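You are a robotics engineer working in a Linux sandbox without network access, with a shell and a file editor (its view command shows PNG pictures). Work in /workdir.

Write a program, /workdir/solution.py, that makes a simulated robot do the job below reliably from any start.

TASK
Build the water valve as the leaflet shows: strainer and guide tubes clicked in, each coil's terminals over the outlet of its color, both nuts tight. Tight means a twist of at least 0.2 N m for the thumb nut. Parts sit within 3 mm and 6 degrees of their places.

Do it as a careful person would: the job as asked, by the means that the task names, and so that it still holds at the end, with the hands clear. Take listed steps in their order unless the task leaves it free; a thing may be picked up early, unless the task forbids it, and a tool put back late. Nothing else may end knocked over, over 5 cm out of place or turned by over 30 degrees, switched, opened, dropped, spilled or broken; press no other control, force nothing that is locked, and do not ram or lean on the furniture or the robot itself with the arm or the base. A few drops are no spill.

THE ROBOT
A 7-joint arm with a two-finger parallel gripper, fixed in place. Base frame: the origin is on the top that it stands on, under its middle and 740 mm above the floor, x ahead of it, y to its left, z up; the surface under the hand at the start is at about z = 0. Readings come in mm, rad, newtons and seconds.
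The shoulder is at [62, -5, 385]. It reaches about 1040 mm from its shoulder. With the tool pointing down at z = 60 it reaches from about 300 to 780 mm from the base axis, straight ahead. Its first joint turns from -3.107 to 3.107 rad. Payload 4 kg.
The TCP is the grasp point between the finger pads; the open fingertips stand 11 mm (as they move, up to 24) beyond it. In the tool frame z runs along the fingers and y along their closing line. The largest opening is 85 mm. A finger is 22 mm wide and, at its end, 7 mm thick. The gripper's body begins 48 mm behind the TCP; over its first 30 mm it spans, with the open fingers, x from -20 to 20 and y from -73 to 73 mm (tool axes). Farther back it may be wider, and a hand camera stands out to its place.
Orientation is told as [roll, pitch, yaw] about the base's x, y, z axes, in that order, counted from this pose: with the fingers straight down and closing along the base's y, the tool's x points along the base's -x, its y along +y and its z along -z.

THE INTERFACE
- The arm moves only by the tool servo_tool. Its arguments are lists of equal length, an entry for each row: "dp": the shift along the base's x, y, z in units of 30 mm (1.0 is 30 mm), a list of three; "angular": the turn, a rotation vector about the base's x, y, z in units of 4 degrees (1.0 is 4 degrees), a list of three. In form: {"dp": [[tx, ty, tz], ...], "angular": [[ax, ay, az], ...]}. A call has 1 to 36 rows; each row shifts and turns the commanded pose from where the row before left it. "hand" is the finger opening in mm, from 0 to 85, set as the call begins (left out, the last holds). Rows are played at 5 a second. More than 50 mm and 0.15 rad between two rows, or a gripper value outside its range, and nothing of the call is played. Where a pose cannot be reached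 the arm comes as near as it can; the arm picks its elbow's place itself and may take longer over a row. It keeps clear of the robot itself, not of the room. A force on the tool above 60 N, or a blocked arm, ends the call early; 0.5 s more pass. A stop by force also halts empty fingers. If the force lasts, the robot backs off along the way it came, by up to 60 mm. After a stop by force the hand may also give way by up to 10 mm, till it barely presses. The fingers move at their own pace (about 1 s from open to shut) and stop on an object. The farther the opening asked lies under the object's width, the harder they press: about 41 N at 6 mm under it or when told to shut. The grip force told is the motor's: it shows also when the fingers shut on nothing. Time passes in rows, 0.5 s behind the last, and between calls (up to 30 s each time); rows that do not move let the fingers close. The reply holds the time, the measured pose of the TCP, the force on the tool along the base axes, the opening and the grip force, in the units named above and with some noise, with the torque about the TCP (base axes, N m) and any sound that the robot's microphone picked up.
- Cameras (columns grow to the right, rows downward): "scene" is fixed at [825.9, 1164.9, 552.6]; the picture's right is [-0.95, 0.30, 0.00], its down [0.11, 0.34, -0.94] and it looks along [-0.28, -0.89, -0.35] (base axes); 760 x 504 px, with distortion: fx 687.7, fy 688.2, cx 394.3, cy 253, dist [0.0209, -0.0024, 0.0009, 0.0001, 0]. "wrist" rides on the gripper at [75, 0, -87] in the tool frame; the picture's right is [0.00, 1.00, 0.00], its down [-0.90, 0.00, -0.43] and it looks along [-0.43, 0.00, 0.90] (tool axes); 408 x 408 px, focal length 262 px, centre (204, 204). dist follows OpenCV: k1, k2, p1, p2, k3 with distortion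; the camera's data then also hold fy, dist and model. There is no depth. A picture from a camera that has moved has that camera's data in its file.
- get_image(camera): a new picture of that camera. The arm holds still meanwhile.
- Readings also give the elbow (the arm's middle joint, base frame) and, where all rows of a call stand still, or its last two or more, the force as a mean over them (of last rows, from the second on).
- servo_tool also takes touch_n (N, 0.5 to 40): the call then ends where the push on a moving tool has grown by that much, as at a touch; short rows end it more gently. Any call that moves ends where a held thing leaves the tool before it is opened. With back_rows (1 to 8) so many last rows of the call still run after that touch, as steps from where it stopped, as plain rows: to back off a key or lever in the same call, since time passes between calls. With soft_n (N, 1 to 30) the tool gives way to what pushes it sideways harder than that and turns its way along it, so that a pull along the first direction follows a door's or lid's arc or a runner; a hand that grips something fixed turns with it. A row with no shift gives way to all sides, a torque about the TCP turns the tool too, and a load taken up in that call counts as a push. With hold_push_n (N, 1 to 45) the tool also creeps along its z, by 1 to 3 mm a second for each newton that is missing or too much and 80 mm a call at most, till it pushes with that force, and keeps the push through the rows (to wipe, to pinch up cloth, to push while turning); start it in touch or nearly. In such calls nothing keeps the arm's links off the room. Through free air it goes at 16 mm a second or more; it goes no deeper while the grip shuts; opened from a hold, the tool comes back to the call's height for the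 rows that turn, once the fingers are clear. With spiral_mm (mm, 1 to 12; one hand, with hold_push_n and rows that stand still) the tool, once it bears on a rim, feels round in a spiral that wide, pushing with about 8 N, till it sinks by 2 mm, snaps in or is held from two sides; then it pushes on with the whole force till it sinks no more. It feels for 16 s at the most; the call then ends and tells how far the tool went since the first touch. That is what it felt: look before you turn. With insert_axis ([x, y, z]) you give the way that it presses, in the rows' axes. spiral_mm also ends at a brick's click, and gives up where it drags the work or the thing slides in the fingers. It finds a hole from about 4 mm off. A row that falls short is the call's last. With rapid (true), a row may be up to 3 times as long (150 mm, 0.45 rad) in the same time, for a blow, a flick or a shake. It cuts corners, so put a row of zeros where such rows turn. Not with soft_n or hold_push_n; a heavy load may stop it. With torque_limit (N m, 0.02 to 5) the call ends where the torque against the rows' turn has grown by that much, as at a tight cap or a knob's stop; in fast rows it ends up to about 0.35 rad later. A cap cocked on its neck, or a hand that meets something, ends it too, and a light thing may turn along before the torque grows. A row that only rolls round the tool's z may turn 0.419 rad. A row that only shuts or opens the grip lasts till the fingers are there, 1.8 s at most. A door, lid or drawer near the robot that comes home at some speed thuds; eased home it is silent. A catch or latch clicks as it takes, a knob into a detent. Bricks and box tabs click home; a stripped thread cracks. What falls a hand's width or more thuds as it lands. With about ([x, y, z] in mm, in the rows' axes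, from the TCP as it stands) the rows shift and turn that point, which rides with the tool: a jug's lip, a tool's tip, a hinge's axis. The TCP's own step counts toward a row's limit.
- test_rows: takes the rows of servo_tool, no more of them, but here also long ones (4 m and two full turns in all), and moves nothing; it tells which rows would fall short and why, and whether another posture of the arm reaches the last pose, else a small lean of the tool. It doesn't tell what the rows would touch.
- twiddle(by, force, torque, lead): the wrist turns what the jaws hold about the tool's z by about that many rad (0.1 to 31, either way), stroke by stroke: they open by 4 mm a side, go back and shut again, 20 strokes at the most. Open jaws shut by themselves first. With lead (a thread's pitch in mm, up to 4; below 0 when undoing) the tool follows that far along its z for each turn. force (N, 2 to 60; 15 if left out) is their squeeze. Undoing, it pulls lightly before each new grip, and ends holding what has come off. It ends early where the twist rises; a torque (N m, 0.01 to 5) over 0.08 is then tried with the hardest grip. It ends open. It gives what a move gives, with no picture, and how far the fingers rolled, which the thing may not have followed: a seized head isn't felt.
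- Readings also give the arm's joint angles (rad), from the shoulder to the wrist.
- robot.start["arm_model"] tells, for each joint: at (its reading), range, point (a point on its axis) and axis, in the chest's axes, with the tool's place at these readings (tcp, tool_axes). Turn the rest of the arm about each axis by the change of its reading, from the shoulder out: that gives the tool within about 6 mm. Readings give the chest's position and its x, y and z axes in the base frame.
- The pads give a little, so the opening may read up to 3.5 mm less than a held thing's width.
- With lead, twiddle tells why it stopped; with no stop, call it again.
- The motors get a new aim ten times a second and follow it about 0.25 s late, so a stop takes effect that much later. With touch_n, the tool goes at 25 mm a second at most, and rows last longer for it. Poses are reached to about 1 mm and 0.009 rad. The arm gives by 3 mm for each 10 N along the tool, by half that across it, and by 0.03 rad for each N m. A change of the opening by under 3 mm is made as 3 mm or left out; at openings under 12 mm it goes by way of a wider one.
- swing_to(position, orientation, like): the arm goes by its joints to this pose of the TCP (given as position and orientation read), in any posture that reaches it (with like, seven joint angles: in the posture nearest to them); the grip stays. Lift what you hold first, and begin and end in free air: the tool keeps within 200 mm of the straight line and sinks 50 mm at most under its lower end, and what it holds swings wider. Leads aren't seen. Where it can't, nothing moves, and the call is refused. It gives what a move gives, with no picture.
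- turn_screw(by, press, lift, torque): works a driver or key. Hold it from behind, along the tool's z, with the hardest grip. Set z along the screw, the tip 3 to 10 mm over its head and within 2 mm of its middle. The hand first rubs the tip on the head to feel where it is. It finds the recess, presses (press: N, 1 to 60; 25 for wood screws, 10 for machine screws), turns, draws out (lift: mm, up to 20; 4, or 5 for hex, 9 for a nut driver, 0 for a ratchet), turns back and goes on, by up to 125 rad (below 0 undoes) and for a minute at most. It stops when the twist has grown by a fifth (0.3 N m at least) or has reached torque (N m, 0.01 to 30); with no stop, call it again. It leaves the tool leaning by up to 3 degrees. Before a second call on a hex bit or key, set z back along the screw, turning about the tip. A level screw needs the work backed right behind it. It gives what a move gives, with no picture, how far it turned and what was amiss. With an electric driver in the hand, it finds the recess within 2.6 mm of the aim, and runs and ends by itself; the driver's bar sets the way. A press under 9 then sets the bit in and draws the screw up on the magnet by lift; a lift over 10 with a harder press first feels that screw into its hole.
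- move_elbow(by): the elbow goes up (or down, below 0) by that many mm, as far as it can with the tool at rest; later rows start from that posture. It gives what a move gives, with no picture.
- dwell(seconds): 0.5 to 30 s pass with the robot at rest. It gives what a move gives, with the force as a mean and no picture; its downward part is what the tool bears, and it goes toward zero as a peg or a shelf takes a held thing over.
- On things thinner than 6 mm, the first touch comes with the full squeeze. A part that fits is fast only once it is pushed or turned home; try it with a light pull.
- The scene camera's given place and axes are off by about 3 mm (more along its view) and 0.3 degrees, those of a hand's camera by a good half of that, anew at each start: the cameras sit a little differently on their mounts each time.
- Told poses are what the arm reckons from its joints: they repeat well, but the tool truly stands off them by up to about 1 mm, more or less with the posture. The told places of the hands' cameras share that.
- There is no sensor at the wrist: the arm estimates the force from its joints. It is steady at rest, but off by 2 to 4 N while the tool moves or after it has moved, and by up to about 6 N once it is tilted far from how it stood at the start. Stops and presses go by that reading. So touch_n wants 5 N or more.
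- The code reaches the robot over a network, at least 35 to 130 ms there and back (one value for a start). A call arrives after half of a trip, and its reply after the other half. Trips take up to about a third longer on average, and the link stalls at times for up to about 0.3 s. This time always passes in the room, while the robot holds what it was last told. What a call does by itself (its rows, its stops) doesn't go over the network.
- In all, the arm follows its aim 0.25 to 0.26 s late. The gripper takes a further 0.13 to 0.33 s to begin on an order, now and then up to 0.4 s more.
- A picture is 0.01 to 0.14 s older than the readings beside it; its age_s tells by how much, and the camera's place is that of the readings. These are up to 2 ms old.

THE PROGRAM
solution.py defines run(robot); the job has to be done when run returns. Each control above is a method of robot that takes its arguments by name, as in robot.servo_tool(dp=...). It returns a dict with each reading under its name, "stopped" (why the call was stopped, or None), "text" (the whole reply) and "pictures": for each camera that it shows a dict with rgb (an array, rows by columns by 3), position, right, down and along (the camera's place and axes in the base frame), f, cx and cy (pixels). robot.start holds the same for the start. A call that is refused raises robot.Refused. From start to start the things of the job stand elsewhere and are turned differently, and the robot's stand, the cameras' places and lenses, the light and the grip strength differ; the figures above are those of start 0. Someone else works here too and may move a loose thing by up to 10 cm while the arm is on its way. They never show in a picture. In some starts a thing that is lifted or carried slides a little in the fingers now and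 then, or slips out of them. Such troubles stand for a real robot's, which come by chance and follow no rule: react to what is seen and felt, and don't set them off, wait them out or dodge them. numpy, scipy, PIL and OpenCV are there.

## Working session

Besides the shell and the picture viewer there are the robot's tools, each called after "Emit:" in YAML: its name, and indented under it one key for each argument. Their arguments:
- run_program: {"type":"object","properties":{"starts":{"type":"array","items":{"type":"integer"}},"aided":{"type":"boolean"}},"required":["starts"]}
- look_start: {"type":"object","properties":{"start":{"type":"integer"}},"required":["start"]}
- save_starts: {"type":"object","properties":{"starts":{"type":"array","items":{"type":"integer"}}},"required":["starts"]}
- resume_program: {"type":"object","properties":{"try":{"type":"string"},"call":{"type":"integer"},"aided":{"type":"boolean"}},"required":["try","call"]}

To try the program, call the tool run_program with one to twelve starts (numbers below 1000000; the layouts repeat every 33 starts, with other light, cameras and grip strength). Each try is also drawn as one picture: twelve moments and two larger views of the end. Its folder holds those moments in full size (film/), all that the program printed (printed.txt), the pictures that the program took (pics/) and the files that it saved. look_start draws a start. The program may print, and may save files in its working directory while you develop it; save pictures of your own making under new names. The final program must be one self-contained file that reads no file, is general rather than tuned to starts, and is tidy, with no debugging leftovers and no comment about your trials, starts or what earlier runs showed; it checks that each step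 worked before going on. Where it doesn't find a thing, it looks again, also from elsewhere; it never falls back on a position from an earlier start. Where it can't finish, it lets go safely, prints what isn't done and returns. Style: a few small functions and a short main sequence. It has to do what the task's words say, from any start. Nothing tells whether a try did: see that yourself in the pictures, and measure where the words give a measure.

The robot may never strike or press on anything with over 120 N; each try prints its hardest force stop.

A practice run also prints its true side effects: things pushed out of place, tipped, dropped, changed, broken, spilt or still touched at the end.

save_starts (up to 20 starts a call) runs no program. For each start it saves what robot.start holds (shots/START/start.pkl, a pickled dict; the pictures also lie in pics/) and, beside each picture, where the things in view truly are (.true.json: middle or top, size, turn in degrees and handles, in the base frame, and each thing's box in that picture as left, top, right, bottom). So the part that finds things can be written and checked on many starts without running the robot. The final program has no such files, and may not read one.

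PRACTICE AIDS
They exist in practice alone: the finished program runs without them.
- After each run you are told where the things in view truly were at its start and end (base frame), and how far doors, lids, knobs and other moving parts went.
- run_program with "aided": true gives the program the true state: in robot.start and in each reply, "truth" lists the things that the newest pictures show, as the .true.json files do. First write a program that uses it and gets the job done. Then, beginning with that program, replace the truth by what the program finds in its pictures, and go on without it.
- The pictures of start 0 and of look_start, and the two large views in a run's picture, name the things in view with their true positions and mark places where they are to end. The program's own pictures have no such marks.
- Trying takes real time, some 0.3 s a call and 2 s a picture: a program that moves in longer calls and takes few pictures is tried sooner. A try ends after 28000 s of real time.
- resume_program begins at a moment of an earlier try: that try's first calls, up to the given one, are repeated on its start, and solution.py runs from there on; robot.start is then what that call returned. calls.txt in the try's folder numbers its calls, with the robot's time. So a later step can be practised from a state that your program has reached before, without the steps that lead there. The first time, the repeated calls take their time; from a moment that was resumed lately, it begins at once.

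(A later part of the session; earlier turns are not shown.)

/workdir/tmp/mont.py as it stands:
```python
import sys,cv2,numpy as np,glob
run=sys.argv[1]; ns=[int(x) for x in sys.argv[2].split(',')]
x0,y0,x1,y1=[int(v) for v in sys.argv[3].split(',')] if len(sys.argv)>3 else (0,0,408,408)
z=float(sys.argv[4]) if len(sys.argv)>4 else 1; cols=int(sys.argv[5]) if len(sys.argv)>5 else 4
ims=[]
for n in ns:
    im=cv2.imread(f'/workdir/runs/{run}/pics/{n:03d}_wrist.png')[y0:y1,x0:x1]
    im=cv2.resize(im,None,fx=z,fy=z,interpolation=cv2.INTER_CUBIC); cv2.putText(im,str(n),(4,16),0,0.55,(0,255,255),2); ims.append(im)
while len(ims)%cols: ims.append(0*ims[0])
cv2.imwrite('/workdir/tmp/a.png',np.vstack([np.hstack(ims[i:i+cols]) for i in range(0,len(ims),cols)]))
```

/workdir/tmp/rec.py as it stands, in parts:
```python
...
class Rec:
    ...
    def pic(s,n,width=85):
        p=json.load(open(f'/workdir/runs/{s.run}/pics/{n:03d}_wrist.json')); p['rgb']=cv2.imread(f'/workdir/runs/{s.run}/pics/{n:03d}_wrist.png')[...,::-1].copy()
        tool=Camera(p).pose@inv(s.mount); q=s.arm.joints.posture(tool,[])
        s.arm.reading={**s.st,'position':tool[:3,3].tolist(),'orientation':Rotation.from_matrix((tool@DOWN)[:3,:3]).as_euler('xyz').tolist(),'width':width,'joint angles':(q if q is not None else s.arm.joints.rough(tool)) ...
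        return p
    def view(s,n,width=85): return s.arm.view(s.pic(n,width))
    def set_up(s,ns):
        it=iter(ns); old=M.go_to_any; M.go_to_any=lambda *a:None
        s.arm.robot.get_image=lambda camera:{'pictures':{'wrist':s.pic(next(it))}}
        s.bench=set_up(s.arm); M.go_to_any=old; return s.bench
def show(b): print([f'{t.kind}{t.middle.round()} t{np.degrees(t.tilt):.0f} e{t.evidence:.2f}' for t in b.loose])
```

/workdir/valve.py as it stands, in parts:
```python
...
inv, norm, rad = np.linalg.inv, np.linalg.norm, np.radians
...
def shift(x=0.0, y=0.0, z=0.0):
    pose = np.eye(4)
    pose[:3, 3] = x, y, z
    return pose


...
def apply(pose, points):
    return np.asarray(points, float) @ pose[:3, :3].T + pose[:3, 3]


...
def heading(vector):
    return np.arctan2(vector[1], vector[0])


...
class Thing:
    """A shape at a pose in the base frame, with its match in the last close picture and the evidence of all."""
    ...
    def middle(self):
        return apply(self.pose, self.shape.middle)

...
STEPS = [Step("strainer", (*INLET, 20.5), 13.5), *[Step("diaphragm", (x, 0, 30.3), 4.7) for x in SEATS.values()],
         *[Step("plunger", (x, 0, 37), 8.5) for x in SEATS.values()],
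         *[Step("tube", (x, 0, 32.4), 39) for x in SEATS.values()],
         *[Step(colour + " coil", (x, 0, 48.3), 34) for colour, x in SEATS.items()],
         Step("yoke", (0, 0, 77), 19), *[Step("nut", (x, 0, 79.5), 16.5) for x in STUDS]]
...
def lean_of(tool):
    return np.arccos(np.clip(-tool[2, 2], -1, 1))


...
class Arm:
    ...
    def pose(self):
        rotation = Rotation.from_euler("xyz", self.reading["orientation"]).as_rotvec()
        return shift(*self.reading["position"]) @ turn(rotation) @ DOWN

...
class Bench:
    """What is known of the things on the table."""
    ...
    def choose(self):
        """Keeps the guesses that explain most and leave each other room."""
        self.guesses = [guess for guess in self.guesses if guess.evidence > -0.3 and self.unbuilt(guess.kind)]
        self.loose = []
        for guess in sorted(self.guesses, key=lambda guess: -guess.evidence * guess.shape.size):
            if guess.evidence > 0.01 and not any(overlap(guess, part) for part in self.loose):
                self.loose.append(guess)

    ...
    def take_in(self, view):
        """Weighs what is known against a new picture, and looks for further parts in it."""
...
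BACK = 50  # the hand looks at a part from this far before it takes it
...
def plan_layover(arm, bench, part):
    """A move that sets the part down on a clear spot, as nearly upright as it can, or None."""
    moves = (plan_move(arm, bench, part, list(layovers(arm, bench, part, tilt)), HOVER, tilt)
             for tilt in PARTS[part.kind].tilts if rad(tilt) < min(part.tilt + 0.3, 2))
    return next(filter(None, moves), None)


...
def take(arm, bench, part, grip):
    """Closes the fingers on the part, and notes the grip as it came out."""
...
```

View /workdir/runs/027_start1010/film.png

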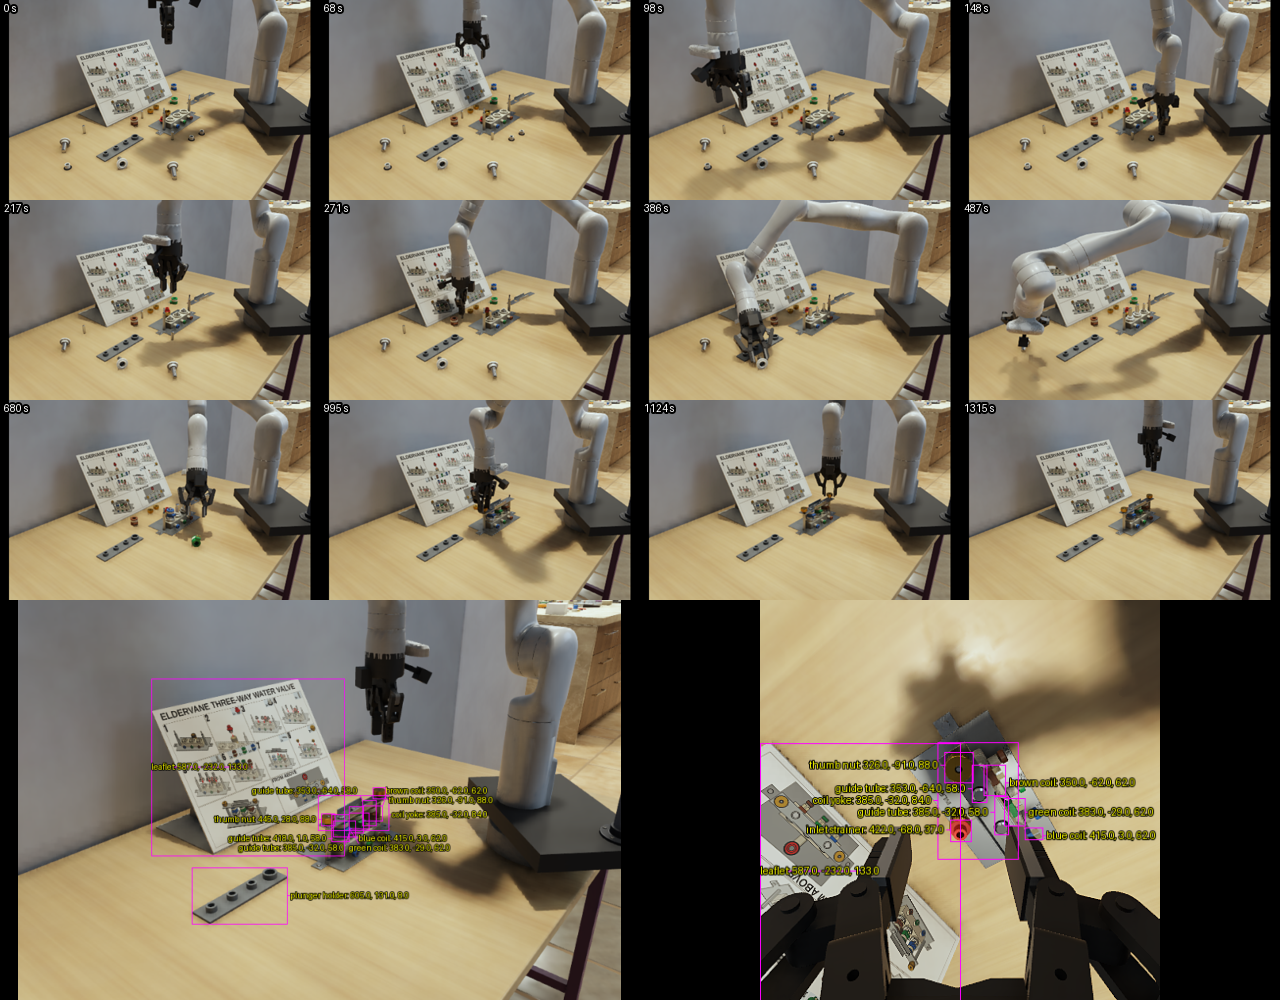

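Emit:
run_program:
  starts: [1011,1012,1013,1014,1015,1016,1017,1018,1019,1020,1021,1022]
  aided: false

```text
start 1011: the program ran to its end; ended at 1072 s after 378 calls; force stops 0; side effects: none; picture: runs/029_start1011/film.png
truly, at the start (base frame, mm): diaphragm middle [374.0, 78.0, 8.0], turned 144.0 degrees; valve plunger middle [588.0, 37.0, 17.0], turned -29.0 degrees; blue coil middle [319.0, -461.0, 14.0], turned 138.0 degrees; diaphragm middle [539.0, 222.0, 8.0], turned -112.0 degrees; valve plunger middle [188.0, 58.0, 17.0], turned -91.0 degrees; green coil middle [151.0, -363.0, 14.0], turned 112.0 degrees; diaphragm middle [580.0, 257.0, 8.0], turned -37.0 degrees; valve plunger middle [550.0, -45.0, 17.0], turned 110.0 degrees; brown coil middle [374.0, -198.0, 14.0], turned -57.0 degrees; coil yoke middle [86.0, -328.0, 7.0], turned -144.0 degrees; guide tube middle [206.0, 13.0, 12.0], turned -133.0 degrees; guide tube middle [369.0, 212.0, 12.0], turned -124.0 degrees; guide tube middle [488.0, -82.0, 12.0], turned 107.0 degrees; thumb nut middle [271.0, -348.0, 9.0], turned -16.0 degrees; thumb nut middle [244.0, -246.0, 9.0], turned -27.0 degrees; inlet strainer middle [432.0, 44.0, 12.0], turned 86.0 degrees
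truly, at the end (base frame, mm): blue coil middle [344.0, -68.0, 62.0], turned -134.0 degrees; green coil middle [312.0, -100.0, 62.0], turned -135.0 degrees; brown coil middle [279.0, -133.0, 62.0], turned -135.0 degrees; coil yoke middle [314.0, -103.0, 83.0], turned -135.0 degrees; guide tube middle [347.0, -70.0, 58.0], turned -175.0 degrees; guide tube middle [282.0, -135.0, 58.0], turned 104.0 degrees; guide tube middle [315.0, -102.0, 58.0], turned 45.0 degrees; thumb nut middle [255.0, -162.0, 88.0], turned -3.0 degrees; thumb nut middle [374.0, -43.0, 88.0], turned 51.0 degrees; inlet strainer middle [351.0, -139.0, 37.0], turned -129.0 degrees; leaflet middle [519.0, -296.0, 133.0], turned -136.0 degrees; plunger holder middle [542.0, 78.0, 8.0], turned -137.0 degrees
the hand did not get where it was sent (it fell short)
the valve is built

start 1012: the program ran to its end; ended at 1108 s after 391 calls; force stops 0; side effects: none; picture: runs/029_start1012/film.png
truly, at the start (base frame, mm): diaphragm middle [820.0, 247.0, 8.0], turned -112.0 degrees; valve plunger middle [477.0, 451.0, 17.0], turned -162.0 degrees; blue coil middle [187.0, -63.0, 14.0], turned 86.0 degrees; diaphragm middle [751.0, 178.0, 8.0], turned -35.0 degrees; valve plunger middle [763.0, 110.0, 17.0], turned -20.0 degrees; green coil middle [366.0, -93.0, 14.0], turned -91.0 degrees; diaphragm middle [610.0, 429.0, 8.0], turned -172.0 degrees; valve plunger middle [828.0, 173.0, 17.0], turned 101.0 degrees; brown coil middle [495.0, -61.0, 14.0], turned 174.0 degrees; coil yoke middle [346.0, -19.0, 7.0], turned -131.0 degrees; guide tube middle [680.0, 82.0, 12.0], turned 132.0 degrees; guide tube middle [624.0, 32.0, 12.0], turned -151.0 degrees; guide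 tube middle [652.0, 307.0, 12.0], turned 23.0 degrees; thumb nut middle [469.0, -155.0, 9.0], turned -75.0 degrees; thumb nut middle [272.0, -199.0, 9.0], turned -63.0 degrees; inlet strainer middle [451.0, 184.0, 14.0], turned 74.0 degrees
truly, at the end (base frame, mm): blue coil middle [557.0, 144.0, 62.0], turned -134.0 degrees; green coil middle [524.0, 112.0, 62.0], turned -135.0 degrees; brown coil middle [492.0, 79.0, 62.0], turned -134.0 degrees; coil yoke middle [527.0, 110.0, 84.0], turned -135.0 degrees; guide tube middle [527.0, 110.0, 58.0], turned 121.0 degrees; guide tube middle [559.0, 142.0, 58.0], turned 148.0 degrees; guide tube middle [494.0, 77.0, 58.0], turned 110.0 degrees; thumb nut middle [586.0, 169.0, 88.0], turned -79.0 degrees; thumb nut middle [467.0, 50.0, 88.0], turned 12.0 degrees; inlet strainer middle [564.0, 73.0, 37.0], turned 69.0 degrees; leaflet middle [736.0, -90.0, 133.0], turned -136.0 degrees; plunger holder middle [746.0, 273.0, 8.0], turned -135.0 degrees
the tube is not where it was seen
the tube is not where it was seen
the valve is built

start 1013: the program ran to its end; ended at 1055 s after 375 calls; force stops 0; side effects: none; picture: runs/029_start1013/film.png
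truly, at the start (base frame, mm): diaphragm middle [546.0, -242.0, 8.0], turned 46.0 degrees; valve plunger middle [504.0, -256.0, 17.0], turned -95.0 degrees; blue coil middle [-87.0, -329.0, 14.0], turned 174.0 degrees; diaphragm middle [447.0, -129.0, 8.0], turned 129.0 degrees; valve plunger middle [604.0, -268.0, 17.0], turned 70.0 degrees; green coil middle [-12.0, -554.0, 14.0], turned 121.0 degrees; diaphragm middle [336.0, -438.0, 8.0], turned -152.0 degrees; valve plunger middle [325.0, -115.0, 17.0], turned 133.0 degrees; brown coil middle [88.0, -413.0, 14.0], turned 54.0 degrees; coil yoke middle [58.0, -235.0, 7.0], turned 21.0 degrees; guide tube middle [170.0, -423.0, 12.0], turned -122.0 degrees; guide tube middle [280.0, -232.0, 14.0], turned -10.0 degrees; guide tube middle [540.0, -175.0, 12.0], turned 124.0 degrees; thumb nut middle [394.0, -438.0, 9.0], turned -106.0 degrees; thumb nut middle [-108.0, -405.0, 9.0], turned -94.0 degrees; inlet strainer middle [386.0, -216.0, 14.0], turned 69.0 degrees
truly, at the end (base frame, mm): blue coil middle [296.0, -292.0, 62.0], turned -180.0 degrees; green coil middle [250.0, -292.0, 62.0], turned 178.0 degrees; brown coil middle [204.0, -292.0, 62.0], turned 179.0 degrees; coil yoke middle [250.0, -296.0, 83.0], turned 0.0 degrees; guide tube middle [250.0, -295.0, 58.0], turned -34.0 degrees; guide tube middle [296.0, -295.0, 58.0], turned -30.0 degrees; guide tube middle [204.0, -295.0, 58.0], turned 44.0 degrees; thumb nut middle [334.0, -295.0, 88.0], turned -126.0 degrees; thumb nut middle [166.0, -295.0, 88.0], turned -58.0 degrees; inlet strainer middle [250.0, -347.0, 37.0], turned 45.0 degrees; leaflet middle [301.0, -574.0, 133.0], turned 179.0 degrees; plunger holder middle [520.0, -335.0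, 8.0], turned 180.0 degrees
the hand did not get where it was sent (it fell short)
the green coil is not where it was seen
the green coil is not where it was seen
the valve is built

start 1014: the program ran to its end; ended at 1011 s after 383 calls; force stops 0; side effects: none; picture: runs/029_start1014/film.png
truly, at the start (base frame, mm): diaphragm middle [347.0, -139.0, 8.0], turned 65.0 degrees; valve plunger middle [167.0, -65.0, 17.0], turned 83.0 degrees; blue coil middle [732.0, -142.0, 14.0], turned 2.0 degrees; diaphragm middle [296.0, 277.0, 8.0], turned 15.0 degrees; valve plunger middle [397.0, 199.0, 17.0], turned -86.0 degrees; green coil middle [622.0, -328.0, 14.0], turned 61.0 degrees; diaphragm middle [202.0, 287.0, 8.0], turned -148.0 degrees; valve plunger middle [364.0, -103.0, 17.0], turned 110.0 degrees; brown coil middle [644.0, -79.0, 14.0], turned -125.0 degrees; coil yoke middle [628.0, -203.0, 7.0], turned -38.0 degrees; guide tube middle [153.0, 249.0, 12.0], turned -108.0 degrees; guide tube middle [373.0, 271.0, 12.0], turned -19.0 degrees; guide tube middle [499.0, 79.0, 12.0], turned 162.0 degrees; thumb nut middle [729.0, -217.0, 9.0], turned 148.0 degrees; thumb nut middle [824.0, -161.0, 9.0], turned 60.0 degrees; inlet strainer middle [553.0, -6.0, 14.0], turned 7.0 degrees
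truly, at the end (base frame, mm): blue coil middle [421.0, -9.0, 62.0], turned -45.0 degrees; green coil middle [453.0, -41.0, 62.0], turned -44.0 degrees; brown coil middle [486.0, -75.0, 62.0], turned -44.0 degrees; coil yoke middle [456.0, -39.0, 83.0], turned -45.0 degrees; guide tube middle [489.0, -72.0, 58.0], turned 146.0 degrees; guide tube middle [456.0, -39.0, 58.0], turned 1.0 degrees; guide tube middle [424.0, -6.0, 58.0], turned 175.0 degrees; thumb nut middle [397.0, 20.0, 88.0], turned 126.0 degrees; thumb nut middle [515.0, -98.0, 88.0], turned 42.0 degrees; inlet strainer middle [493.0, -2.0, 37.0], turned 2.0 degrees; leaflet middle [653.0, 166.0, 133.0], turned -43.0 degrees; plunger holder middle [293.0, 180.0, 8.0], turned -45.0 degrees
the tube slipped out of the fingers
the tube slipped out of the fingers
the valve is built

start 1015: the program ran to its end; ended at 1034 s after 391 calls; force stops 0; side effects: none; picture: runs/029_start1015/film.png
truly, at the start (base frame, mm): diaphragm middle [597.0, 2.0, 8.0], turned -31.0 degrees; valve plunger middle [510.0, 142.0, 17.0], turned -94.0 degrees; blue coil middle [225.0, 4.0, 14.0], turned -84.0 degrees; diaphragm middle [372.0, 291.0, 8.0], turned 44.0 degrees; valve plunger middle [509.0, 188.0, 17.0], turned 45.0 degrees; green coil middle [103.0, -279.0, 14.0], turned -155.0 degrees; diaphragm middle [740.0, 192.0, 8.0], turned 7.0 degrees; valve plunger middle [479.0, -63.0, 17.0], turned 104.0 degrees; brown coil middle [137.0, -350.0, 14.0], turned 89.0 degrees; coil yoke middle [270.0, -452.0, 7.0], turned -162.0 degrees; guide tube middle [732.0, 48.0, 12.0], turned 165.0 degrees; guide tube middle [437.0, 31.0, 14.0], turned -47.0 degrees; guide tube middle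 [626.0, 68.0, 12.0], turned -82.0 degrees; thumb nut middle [474.0, -159.0, 9.0], turned 105.0 degrees; thumb nut middle [250.0, -161.0, 9.0], turned 153.0 degrees; inlet strainer middle [356.0, 106.0, 14.0], turned -36.0 degrees
truly, at the end (base frame, mm): blue coil middle [380.0, -32.0, 62.0], turned -136.0 degrees; green coil middle [347.0, -65.0, 62.0], turned -135.0 degrees; brown coil middle [316.0, -97.0, 62.0], turned -134.0 degrees; coil yoke middle [351.0, -67.0, 83.0], turned -135.0 degrees; guide tube middle [318.0, -100.0, 58.0], turned 106.0 degrees; guide tube middle [383.0, -34.0, 58.0], turned -45.0 degrees; guide tube middle [350.0, -67.0, 58.0], turned -120.0 degrees; thumb nut middle [291.0, -126.0, 88.0], turned 89.0 degrees; thumb nut middle [409.0, -8.0, 88.0], turned 149.0 degrees; inlet strainer middle [387.0, -104.0, 37.0], turned -66.0 degrees; leaflet middle [551.0, -268.0, 133.0], turned -135.0 degrees; plunger holder middle [569.0, 96.0, 8.0], turned -135.0 degrees
the blue coil does not sit right
the brown coil is not where it was seen
the valve is built

start 1016: the program ran to its end; ended at 423 s after 219 calls; force stops 0; side effects: none; picture: runs/029_start1016/film.png
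truly, at the start (base frame, mm): diaphragm middle [482.0, 61.0, 8.0], turned 60.0 degrees; valve plunger middle [622.0, 114.0, 17.0], turned 106.0 degrees; blue coil middle [308.0, 247.0, 14.0], turned -35.0 degrees; diaphragm middle [289.0, 351.0, 8.0], turned 44.0 degrees; valve plunger middle [413.0, 67.0, 20.0], turned 128.0 degrees; green coil middle [257.0, -253.0, 14.0], turned -139.0 degrees; diaphragm middle [680.0, 179.0, 8.0], turned -169.0 degrees; valve plunger middle [479.0, 310.0, 17.0], turned -148.0 degrees; brown coil middle [222.0, -41.0, 14.0], turned 124.0 degrees; coil yoke middle [114.0, -267.0, 7.0], turned -59.0 degrees; guide tube middle [684.0, 375.0, 12.0], turned 79.0 degrees; guide tube middle [757.0, 40.0, 12.0], turned 92.0 degrees; guide tube middle [376.0, 215.0, 12.0], turned 67.0 degrees; thumb nut middle [310.0, -153.0, 9.0], turned -59.0 degrees; thumb nut middle [211.0, 79.0, 9.0], turned -166.0 degrees; inlet strainer middle [452.0, 172.0, 14.0], turned -13.0 degrees
truly, at the end (base frame, mm): valve plunger middle [318.0, 42.0, 54.0], turned 46.0 degrees; blue coil middle [308.0, 247.0, 14.0], turned -35.0 degrees; diaphragm middle [350.0, 74.0, 38.0], turned -1.0 degrees; green coil middle [257.0, -253.0, 14.0], turned -139.0 degrees; diaphragm middle [318.0, 42.0, 38.0], turned -128.0 degrees; valve plunger middle [350.0, 74.0, 54.0], turned 166.0 degrees; brown coil middle [222.0, -41.0, 14.0], turned 124.0 degrees; coil yoke middle [114.0, -267.0, 7.0], turned -59.0 degrees; guide tube middle [684.0, 375.0, 12.0], turned 79.0 degrees; guide tube middle [758.0, 39.0, 12.0], turned 92.0 degrees; guide tube middle [383.0, 107.0, 58.0], turned 93.0 degrees; thumb nut middle [310.0, -153.0, 9.0], turned -59.0 degrees;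 thumb nut middle [211.0, 79.0, 9.0], turned -166.0 degrees; inlet strainer middle [387.0, 38.0, 37.0], turned -37.0 degrees; leaflet middle [512.0, -159.0, 133.0], turned -135.0 degrees; plunger holder middle [569.0, 237.0, 8.0], turned -135.0 degrees
the fingers did not close on the diaphragm
there is no clear way for the hand
there is no clear way for the hand
there is no clear way for the hand
there is no clear way for the hand
there is no clear way for the hand
there is no clear way for the hand
there is no clear way for the hand
there is no clear way for the hand
there is no clear way for the hand
there is no clear way for the hand
there is no clear way for the hand
there is no clear way for the hand
there is no clear way for the hand
there is no clear way for the hand
there is no clear way for the hand
there is no clear way for the hand
there is no clear way for the hand
there is no clear way for the hand
there is no clear way for the hand
there is no clear way for the hand
there is no clear way for the hand
there is no clear way for the hand
there is no clear way for the hand
there is no clear way for the hand
there is no clear way for the hand
there is no clear way for the hand
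there is no clear way for the hand
there is no clear way for the hand
there is no clear way for the hand
there is no clear way for the hand
there is no clear way for the hand
there is no clear way for the hand
there is no clear way for the hand
there is no clear way for the hand
there is no clear way for the hand
there is no clear way for the hand
there is no clear way for the hand
there is no clear way for the hand
there is no clear way for the hand
there is no clear way for the hand
stopping: the tube could not be fitted
not done: tube, tube, blue coil, green coil, brown coil, yoke, nut, nut

start 1017: the program ran to its end; ended at 1183 s after 467 calls; force stops 0; side effects: none; picture: runs/029_start1017/film.png
truly, at the start (base frame, mm): diaphragm middle [414.0, 118.0, 8.0], turned -169.0 degrees; valve plunger middle [246.0, 136.0, 17.0], turned -29.0 degrees; blue coil middle [803.0, -171.0, 14.0], turned 163.0 degrees; diaphragm middle [421.0, -165.0, 8.0], turned -122.0 degrees; valve plunger middle [173.0, 101.0, 17.0], turned 140.0 degrees; green coil middle [800.0, -311.0, 14.0], turned 41.0 degrees; diaphragm middle [319.0, 356.0, 8.0], turned -27.0 degrees; valve plunger middle [336.0, 419.0, 17.0], turned 151.0 degrees; brown coil middle [809.0, -46.0, 14.0], turned -57.0 degrees; coil yoke middle [693.0, -177.0, 7.0], turned -36.0 degrees; guide tube middle [208.0, -77.0, 12.0], turned 44.0 degrees; guide tube middle [113.0, 280.0, 12.0], turned -127.0 degrees; guide tube middle [540.0, 66.0, 12.0], turned 136.0 degrees; thumb nut middle [626.0, -383.0, 9.0], turned 130.0 degrees; thumb nut middle [521.0, -170.0, 9.0], turned 4.0 degrees; inlet strainer middle [432.0, 49.0, 17.0], turned 158.0 degrees
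truly, at the end (base frame, mm): blue coil middle [421.0, -8.0, 62.0], turned -45.0 degrees; green coil middle [454.0, -41.0, 62.0], turned -45.0 degrees; brown coil middle [486.0, -74.0, 62.0], turned -45.0 degrees; coil yoke middle [457.0, -39.0, 83.0], turned -45.0 degrees; guide tube middle [456.0, -39.0, 58.0], turned 76.0 degrees; guide tube middle [489.0, -72.0, 58.0], turned 75.0 degrees; guide tube middle [424.0, -6.0, 58.0], turned 104.0 degrees; thumb nut middle [515.0, -98.0, 88.0], turned 161.0 degrees; thumb nut middle [397.0, 20.0, 88.0], turned 25.0 degrees; inlet strainer middle [493.0, -2.0, 37.0], turned 160.0 degrees; leaflet middle [606.0, 204.0, 133.0], turned -42.0 degrees; plunger holder middle [293.0, 180.0, 8.0], turned -45.0 degrees
the strainer is not where it was seen
the diaphragm slipped out of the fingers
the plunger is not where it was seen
the valve is built

start 1018: the program ran to its end; ended at 1233 s after 473 calls; force stops 0; side effects: none; picture: runs/029_start1018/film.png
truly, at the start (base frame, mm): diaphragm middle [488.0, 65.0, 8.0], turned -69.0 degrees; valve plunger middle [450.0, 31.0, 17.0], turned 42.0 degrees; blue coil middle [442.0, -210.0, 14.0], turned 70.0 degrees; diaphragm middle [372.0, 14.0, 8.0], turned 96.0 degrees; valve plunger middle [585.0, -119.0, 20.0], turned -161.0 degrees; green coil middle [679.0, -179.0, 14.0], turned -126.0 degrees; diaphragm middle [412.0, 230.0, 8.0], turned -93.0 degrees; valve plunger middle [631.0, -61.0, 17.0], turned 26.0 degrees; brown coil middle [752.0, -127.0, 14.0], turned -115.0 degrees; coil yoke middle [688.0, -313.0, 7.0], turned -37.0 degrees; guide tube middle [462.0, 138.0, 12.0], turned 84.0 degrees; guide tube middle [160.0, -6.0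, 12.0], turned -103.0 degrees; guide tube middle [587.0, 33.0, 12.0], turned -168.0 degrees; thumb nut middle [873.0, -200.0, 9.0], turned 9.0 degrees; thumb nut middle [878.0, -387.0, 9.0], turned -17.0 degrees; inlet strainer middle [302.0, 295.0, 14.0], turned 160.0 degrees
truly, at the end (base frame, mm): blue coil middle [492.0, -80.0, 62.0], turned -42.0 degrees; green coil middle [524.0, -113.0, 62.0], turned -45.0 degrees; brown coil middle [557.0, -145.0, 62.0], turned -45.0 degrees; coil yoke middle [527.0, -110.0, 84.0], turned -46.0 degrees; guide tube middle [527.0, -110.0, 58.0], turned 119.0 degrees; guide tube middle [559.0, -142.0, 58.0], turned -45.0 degrees; guide tube middle [494.0, -77.0, 58.0], turned 54.0 degrees; thumb nut middle [467.0, -50.0, 88.0], turned 9.0 degrees; thumb nut middle [586.0, -169.0, 88.0], turned -16.0 degrees; inlet strainer middle [564.0, -73.0, 37.0], turned 129.0 degrees; leaflet middle [741.0, 91.0, 133.0], turned -45.0 degrees; plunger holder middle [364.0, 110.0, 8.0], turned -45.0 degrees
the diaphragm slipped out of the fingers
the fingers did not close on the diaphragm
the tube slipped out of the fingers
the valve is built

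start 1019: the program ran to its end; ended at 1259 s after 483 calls; force stops 0; side effects: none; picture: runs/029_start1019/film.png
truly, at the start (base frame, mm): diaphragm middle [485.0, -116.0, 8.0], turned -160.0 degrees; valve plunger middle [512.0, 60.0, 20.0], turned -45.0 degrees; blue coil middle [403.0, -119.0, 14.0], turned -17.0 degrees; diaphragm middle [513.0, 235.0, 8.0], turned -2.0 degrees; valve plunger middle [781.0, 267.0, 17.0], turned -63.0 degrees; green coil middle [384.0, -285.0, 14.0], turned -30.0 degrees; diaphragm middle [775.0, 40.0, 8.0], turned -75.0 degrees; valve plunger middle [801.0, 306.0, 17.0], turned 77.0 degrees; brown coil middle [67.0, -189.0, 14.0], turned -155.0 degrees; coil yoke middle [300.0, -198.0, 7.0], turned 9.0 degrees; guide tube middle [380.0, 62.0, 12.0], turned -69.0 degrees; guide tube middle [568.0, -37.0, 12.0], turned 135.0 degrees; guide tube middle [404.0, 212.0, 12.0], turned -163.0 degrees; thumb nut middle [233.0, -337.0, 9.0], turned -124.0 degrees; thumb nut middle [347.0, -334.0, 9.0], turned -159.0 degrees; inlet strainer middle [570.0, 307.0, 14.0], turned 54.0 degrees
truly, at the end (base frame, mm): blue coil middle [486.0, 74.0, 62.0], turned -135.0 degrees; green coil middle [453.0, 41.0, 62.0], turned -134.0 degrees; brown coil middle [421.0, 9.0, 62.0], turned -139.0 degrees; coil yoke middle [456.0, 39.0, 84.0], turned 45.0 degrees; guide tube middle [489.0, 72.0, 58.0], turned 91.0 degrees; guide tube middle [424.0, 7.0, 58.0], turned 64.0 degrees; guide tube middle [456.0, 39.0, 58.0], turned 137.0 degrees; thumb nut middle [397.0, -20.0, 88.0], turned -34.0 degrees; thumb nut middle [515.0, 98.0, 88.0], turned -45.0 degrees; inlet strainer middle [493.0, 2.0, 37.0], turned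 26.0 degrees; leaflet middle [635.0, -183.0, 133.0], turned -133.0 degrees; plunger holder middle [675.0, 202.0, 8.0], turned -135.0 degrees
the diaphragm slipped out of the fingers
the plunger slipped out of the fingers
the tube slipped out of the fingers
the blue coil slipped out of the fingers
the yoke slipped out of the fingers
the valve is built

start 1020: the program ran to its end; ended at 3037 s after 1465 calls; force stops 0; side effects: none; picture: runs/029_start1020/film.png
truly, at the start (base frame, mm): diaphragm middle [660.0, 249.0, 8.0], turned 25.0 degrees; valve plunger middle [589.0, 226.0, 20.0], turned -42.0 degrees; blue coil middle [406.0, -99.0, 14.0], turned 1.0 degrees; diaphragm middle [730.0, 432.0, 8.0], turned -164.0 degrees; valve plunger middle [640.0, 101.0, 17.0], turned 83.0 degrees; green coil middle [441.0, -19.0, 14.0], turned -159.0 degrees; diaphragm middle [389.0, 186.0, 8.0], turned -82.0 degrees; valve plunger middle [594.0, 358.0, 17.0], turned 14.0 degrees; brown coil middle [386.0, -239.0, 14.0], turned 136.0 degrees; coil yoke middle [338.0, 4.0, 7.0], turned -118.0 degrees; guide tube middle [456.0, 418.0, 12.0], turned 137.0 degrees; guide tube middle [791.0, 554.0, 12.0], turned 143.0 degrees; guide tube middle [575.0, 436.0, 12.0], turned 133.0 degrees; thumb nut middle [349.0, -145.0, 9.0], turned -12.0 degrees; thumb nut middle [602.0, 63.0, 9.0], turned 39.0 degrees; inlet strainer middle [730.0, 228.0, 14.0], turned -165.0 degrees
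truly, at the end (base frame, mm): valve plunger middle [494.0, 149.0, 54.0], turned -48.0 degrees; blue coil middle [406.0, -99.0, 14.0], turned 1.0 degrees; diaphragm middle [494.0, 148.0, 38.0], turned -135.0 degrees; green coil middle [441.0, -19.0, 14.0], turned -159.0 degrees; diaphragm middle [526.0, 180.0, 38.0], turned -140.0 degrees; valve plunger middle [485.0, 191.0, 8.0], turned 1.0 degrees; brown coil middle [386.0, -239.0, 14.0], turned 136.0 degrees; coil yoke middle [338.0, 4.0, 7.0], turned -118.0 degrees; guide tube middle [559.0, 213.0, 58.0], turned 120.0 degrees; guide tube middle [791.0, 554.0, 12.0], turned 143.0 degrees; guide tube middle [441.0, 308.0, 25.0], turned -120.0 degrees; thumb nut middle [349.0, -145.0, 9.0], turned -12.0 degrees; thumb nut middle [602.0, 63.0, 9.0], turned 39.0 degrees; inlet strainer middle [564.0, 144.0, 37.0], turned -156.0 degrees; leaflet middle [682.0, -78.0, 133.0], turned -133.0 degrees
the fingers did not close on the diaphragm
the plunger is not where it was seen
the tube slipped out of the fingers
the tube does not go home
the plunger does not sit right
the plunger has not stayed in its place
the plunger is not where it was seen
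the plunger is not where it was seen
there is no way to get at the plunger
the plunger is not where it was seen
there is no way to get at the plunger
the plunger is not where it was seen
the plunger is not where it was seen
the plunger is not where it was seen
there is no way to get at the plunger
the plunger is not where it was seen
the plunger is not where it was seen
the plunger is not where it was seen
the plunger is not where it was seen
the fingers did not close on the plunger
the fingers did not close on the plunger
the plunger is not where it was seen
there is no way to get at the plunger
the plunger is not where it was seen
the plunger is not where it was seen
there is no way to get at the plunger
the plunger is not where it was seen
the plunger is not where it was seen
the plunger is not where it was seen
there is no way to get at the plunger
the plunger is not where it was seen
the plunger is not where it was seen
stopping: the plunger could not be fitted
not done: plunger, tube, tube, blue coil, green coil, brown coil, yoke, nut, nut

start 1021: the program ran to its end; ended at 976 s after 348 calls; force stops 0; side effects: none; picture: runs/029_start1021/film.png
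truly, at the start (base frame, mm): diaphragm middle [644.0, 274.0, 8.0], turned -41.0 degrees; valve plunger middle [554.0, 13.0, 17.0], turned 155.0 degrees; blue coil middle [448.0, -130.0, 14.0], turned 41.0 degrees; diaphragm middle [592.0, 27.0, 8.0], turned 120.0 degrees; valve plunger middle [746.0, 187.0, 17.0], turned -44.0 degrees; green coil middle [241.0, -25.0, 14.0], turned 105.0 degrees; diaphragm middle [737.0, -13.0, 8.0], turned -140.0 degrees; valve plunger middle [567.0, 210.0, 17.0], turned 165.0 degrees; brown coil middle [299.0, -307.0, 14.0], turned 161.0 degrees; coil yoke middle [199.0, -400.0, 7.0], turned 165.0 degrees; guide tube middle [786.0, 142.0, 12.0], turned -32.0 degrees; guide tube middle [409.0, 267.0, 12.0], turned 105.0 degrees; guide tube middle [394.0, 88.0, 12.0], turned -66.0 degrees; thumb nut middle [252.0, -175.0, 9.0], turned 110.0 degrees; thumb nut middle [523.0, -64.0, 9.0], turned 152.0 degrees; inlet strainer middle [400.0, -188.0, 14.0], turned 69.0 degrees
truly, at the end (base frame, mm): blue coil middle [415.0, 3.0, 62.0], turned -135.0 degrees; green coil middle [383.0, -29.0, 62.0], turned -133.0 degrees; brown coil middle [351.0, -62.0, 62.0], turned -135.0 degrees; coil yoke middle [386.0, -31.0, 83.0], turned -135.0 degrees; guide tube middle [353.0, -64.0, 58.0], turned -42.0 degrees; guide tube middle [385.0, -32.0, 58.0], turned 90.0 degrees; guide tube middle [418.0, 1.0, 58.0], turned -27.0 degrees; thumb nut middle [326.0, -91.0, 88.0], turned 137.0 degrees; thumb nut middle [445.0, 28.0, 88.0], turned 134.0 degrees; inlet strainer middle [422.0, -68.0, 37.0], turned 93.0 degrees; leaflet middle [587.0, -242.0, 133.0], turned -134.0 degrees; plunger holder middle [605.0, 131.0, 8.0], turned -135.0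 degrees
the valve is built

start 1022: the program ran to its end; ended at 1297 s after 611 calls; force stops 0; side effects: none; picture: runs/029_start1022/film.png
truly, at the start (base frame, mm): diaphragm middle [176.0, 335.0, 8.0], turned -159.0 degrees; valve plunger middle [16.0, 578.0, 17.0], turned -84.0 degrees; blue coil middle [331.0, 203.0, 14.0], turned 164.0 degrees; diaphragm middle [241.0, 760.0, 8.0], turned 96.0 degrees; valve plunger middle [294.0, 347.0, 20.0], turned -109.0 degrees; diaphragm middle [158.0, 519.0, 8.0], turned -44.0 degrees; valve plunger middle [403.0, 388.0, 17.0], turned -175.0 degrees; brown coil middle [513.0, 41.0, 14.0], turned 76.0 degrees; coil yoke middle [384.0, -99.0, 7.0], turned 26.0 degrees; guide tube middle [396.0, 634.0, 12.0], turned 29.0 degrees; guide tube middle [219.0, 426.0, 12.0], turned 21.0 degrees; guide tube middle [473.0, 708.0, 12.0], turned 127.0 degrees; thumb nut middle [353.0, 121.0, 9.0], turned -88.0 degrees; thumb nut middle [380.0, 287.0, 9.0], turned 45.0 degrees; inlet strainer middle [100.0, 587.0, 14.0], turned -16.0 degrees; leaflet middle [527.0, 338.0, 133.0], turned -88.0 degrees
truly, at the end (base frame, mm): blue coil middle [241.0, 346.0, 62.0], turned -89.0 degrees; green coil middle [247.0, -46.0, 16.0], turned -85.0 degrees; brown coil middle [513.0, 41.0, 14.0], turned 76.0 degrees; coil yoke middle [384.0, -99.0, 7.0], turned 26.0 degrees; guide tube middle [245.0, 300.0, 58.0], turned 46.0 degrees; guide tube middle [245.0, 346.0, 58.0], turned 121.0 degrees; guide tube middle [245.0, 254.0, 58.0], turned 59.0 degrees; thumb nut middle [353.0, 121.0, 9.0], turned -88.0 degrees; thumb nut middle [380.0, 287.0, 9.0], turned 45.0 degrees; inlet strainer middle [297.0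, 300.0, 37.0], turned -62.0 degrees; leaflet middle [527.0, 338.0, 133.0], turned -88.0 degrees; plunger holder middle [285.0, 570.0, 8.0], turned -90.0 degrees
the diaphragm slipped out of the fingers
the plunger is not where it was seen
the tube slipped out of the fingers
the tube slipped out of the fingers
there is no way to get at the tube
the green coil slipped out of the fingers
the green coil is not where it was seen
the green coil is not where it was seen
stopping: no green coil was found
not done: green coil, brown coil, yoke, nut, nut
```

```bash
cd /workdir; cp solution.py old/final_029.py; ls runs/029_start1016/pics/*wrist.png | sed 's/.*\///;s/_wrist.png//' | tail -12| tr '\n' ' '; tail -25 runs/029_start1016/calls.txt | tr '\n' ';'
```

```text
176 182 191 195 198 201 205 209 218 227 232 245 195 354.9 s servo_tool;196 355.0 s get_image;197 356.0 s servo_tool;198 358.1 s servo_tool;199 359.9 s servo_tool;200 363.2 s servo_tool;201 363.3 s get_image;202 364.4 s servo_tool;203 366.9 s servo_tool;204 368.7 s servo_tool;205 369.5 s servo_tool;206 370.2 s servo_tool;207 371.0 s servo_tool;208 372.2 s servo_tool;209 373.2 s servo_tool;210 376.2 s servo_tool;211 379.3 s swing_to;212 381.1 s servo_tool;213 381.2 s get_image;214 383.0 s servo_tool;215 385.1 s servo_tool;216 387.9 s servo_tool;217 418.7 s servo_tool;218 420.1 s servo_tool;219 422.5 s servo_tool;
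```

View /workdir/runs/029_start1016/film.png

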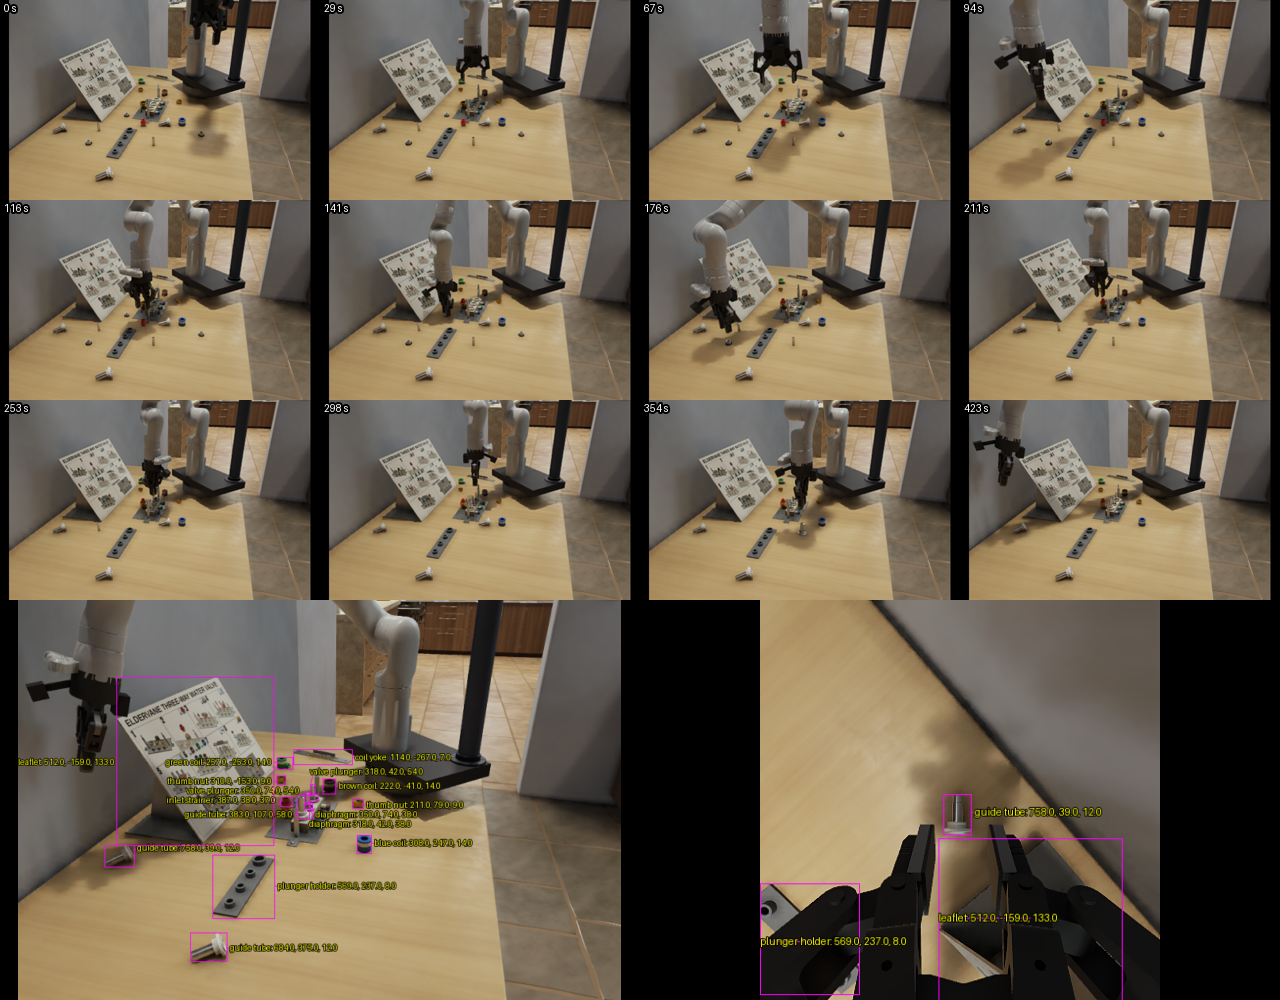

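Emit:
save_starts:
  starts: [1016,1020,1022]

```text
shots/1016: start.pkl, pics/000_scene.true.json, pics/000_wrist.true.json
shots/1020: start.pkl, pics/000_scene.true.json, pics/000_wrist.true.json
shots/1022: start.pkl, pics/000_scene.true.json, pics/000_wrist.true.json
```

```bash
cd /workdir; export PYTHONPATH=$PYTHONPATH:tmp; ls runs/029_start1016/pics/*wrist.png | sed 's/.*\///;s/_wrist.png//' | head -16| tr '\n' ' '; head -50 runs/029_start1016/calls.txt | awk '{printf "%s:%s ", $1,substr($4,1,3)}'; cat > tmp/r3.py <<'E'
from rec import *
import os
run=sys.argv[1]; r=Rec(run); ns=sorted(int(os.path.basename(f)[:-10]) for f in glob.glob(f'runs/{run}/pics/*_wrist.png'))[1:]
b=r.set_up(ns[:3]); print(b.valve.middle,b.room[0].middle)
for n in ns[3:int(sys.argv[2])]: b.take_in(r.view(n))
show(b)
pickle.dump((r.arm.offset,r.arm.wood,b.valve.pose,b.room[0].pose,[(t.kind,t.pose,t.evidence) for t in b.guesses]),open(f'tmp/s_{run}.pkl','wb'))
E
sed -i '1a import sys' tmp/r3.py
cat >> tmp/rec.py <<'E'
def load(run,nbuilt=0,drop=()):
    r=Rec(run); r.arm.offset,r.arm.wood,vp,lp,G=pickle.load(open(f'/workdir/tmp/s_{run}.pkl','rb'))
    b=Bench(Thing('valve',vp),Thing('leaflet',lp))
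    for k,p,e in G:
        t=Thing(k,p); t.evidence=e
        if not any(norm(t.middle[:2]-d)<25 for d in drop): b.guesses.append(t)
    for s in STEPS[:nbuilt]: b.built[s]=Thing(s.kind,vp@shift(*s.place))
    b.choose(); b.unseen*=0.03; r.bench=b; return r,b
E
python tmp/r3.py 029_start1016 11
```

```text
000 004 008 012 013 018 025 030 034 037 041 046 051 057 069 075 1:swi 2:ser 3:get 4:swi 5:ser 6:get 7:swi 8:ser 9:get 10:get 11:swi 12:ser 13:get 14:ser 15:swi 16:swi 17:ser 18:get 19:swi 20:swi 21:ser 22:get 23:swi 24:ser 25:get 26:swi 27:ser 28:get 29:swi 30:ser 31:get 32:swi 33:swi 34:ser 35:get 36:ser 37:swi 38:ser 39:get 40:ser 41:ser 42:ser 43:ser 44:get 45:ser 46:ser 47:ser 48:ser 49:ser 50:ser [350.3   73.85  48.  ] [448.74 -96.21 131.74]
['holder[569. 236.   8.] t0 e0.48', 'yoke[ 114. -267.    7.] t0 e0.35', 'blue coil[310. 250.  14.] t0 e0.60', 'tube[375. 215.  13.] t103 e0.60', 'brown coil[221. -40.  14.] t0 e0.43', 'plunger[414.  67.  20.] t0 e0.60', 'strainer[452. 171.  14.] t0 e0.60', 'nut[211.  78.   9.] t0 e0.60', 'diaphragm[483.  61.   8.] t0 e0.59', 'diaphragm[681. 178.   8.] t0 e0.56', 'plunger[479. 309.  17.] t0 e0.44', 'tube[756.  40.  13.] t103 e0.28', 'green coil[ 259. -256.   14.] t0 e0.21', 'tube[683. 375.  13.] t103 e0.20', 'plunger[622. 113.  17.] t0 e0.28', 'diaphragm[288. 350.   8.] t0 e0.32', 'nut[ 311. -152.    9.] t0 e0.26']
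```

```bash
cd /workdir; export PYTHONPATH=$PYTHONPATH:tmp; cat > tmp/r4.py <<'E'
from rec import *
r,b=load('029_start1016',8,[(375,215)]); arm=r.arm
print('leaflet',b.room[0].pose[:3,3],np.degrees(heading(b.room[0].pose[:,0])), apply(inv(b.valve.pose),b.room[0].pose[:3,3]))
r.pic(232,15); part=[t for t in b.loose if t.kind=='tube' and t.middle[1]<100][0]
r.pic(232,15); arm.reading=arm.reading
st=arm.pose; 
arm2=r.pic(227 if 0 else 232,15)
for n in (227,232):
    r.pic(n); print(n,arm.pose[:3,3],np.degrees(lean_of(arm.pose)))
r.pic(227,23)
t0=time.time(); mv=plan_layover(arm,b,part); print(time.time()-t0, mv and (part.pose@mv.grip.take@shift(z=-BACK))[:3,3], mv and np.degrees(lean_of(part.pose@mv.grip.take)))
r.pic(245 if 0 else 232,23)
E
python tmp/r4.py;  python tmp/mont.py 029_start1016 218,227,232,245 0,0,408,408 0.9 4; cat runs/029_start1016/pics/245_wrist.json
```

```text
leaflet [448.74 -96.21   0.  ] -135.28467166080216 [ 50.44 189.91   0.  ]
227 [414.54 263.23  90.62] 0.2567635133299713
232 [381.96 105.74 126.79] 0.6148125001808534
1.7330143451690674 [751.21  39.86  73.65] 22.000000000000014
{"position": [788.5, 40.0, 182.9], "right": [0.0204, -0.9998, -0.002], "down": [-0.9981, -0.0205, 0.0588], "along": [-0.0587, 0.0008, -0.9983], "f": 262.1, "cx": 204.0, "cy": 204.0, "age_s": 0.127}
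```

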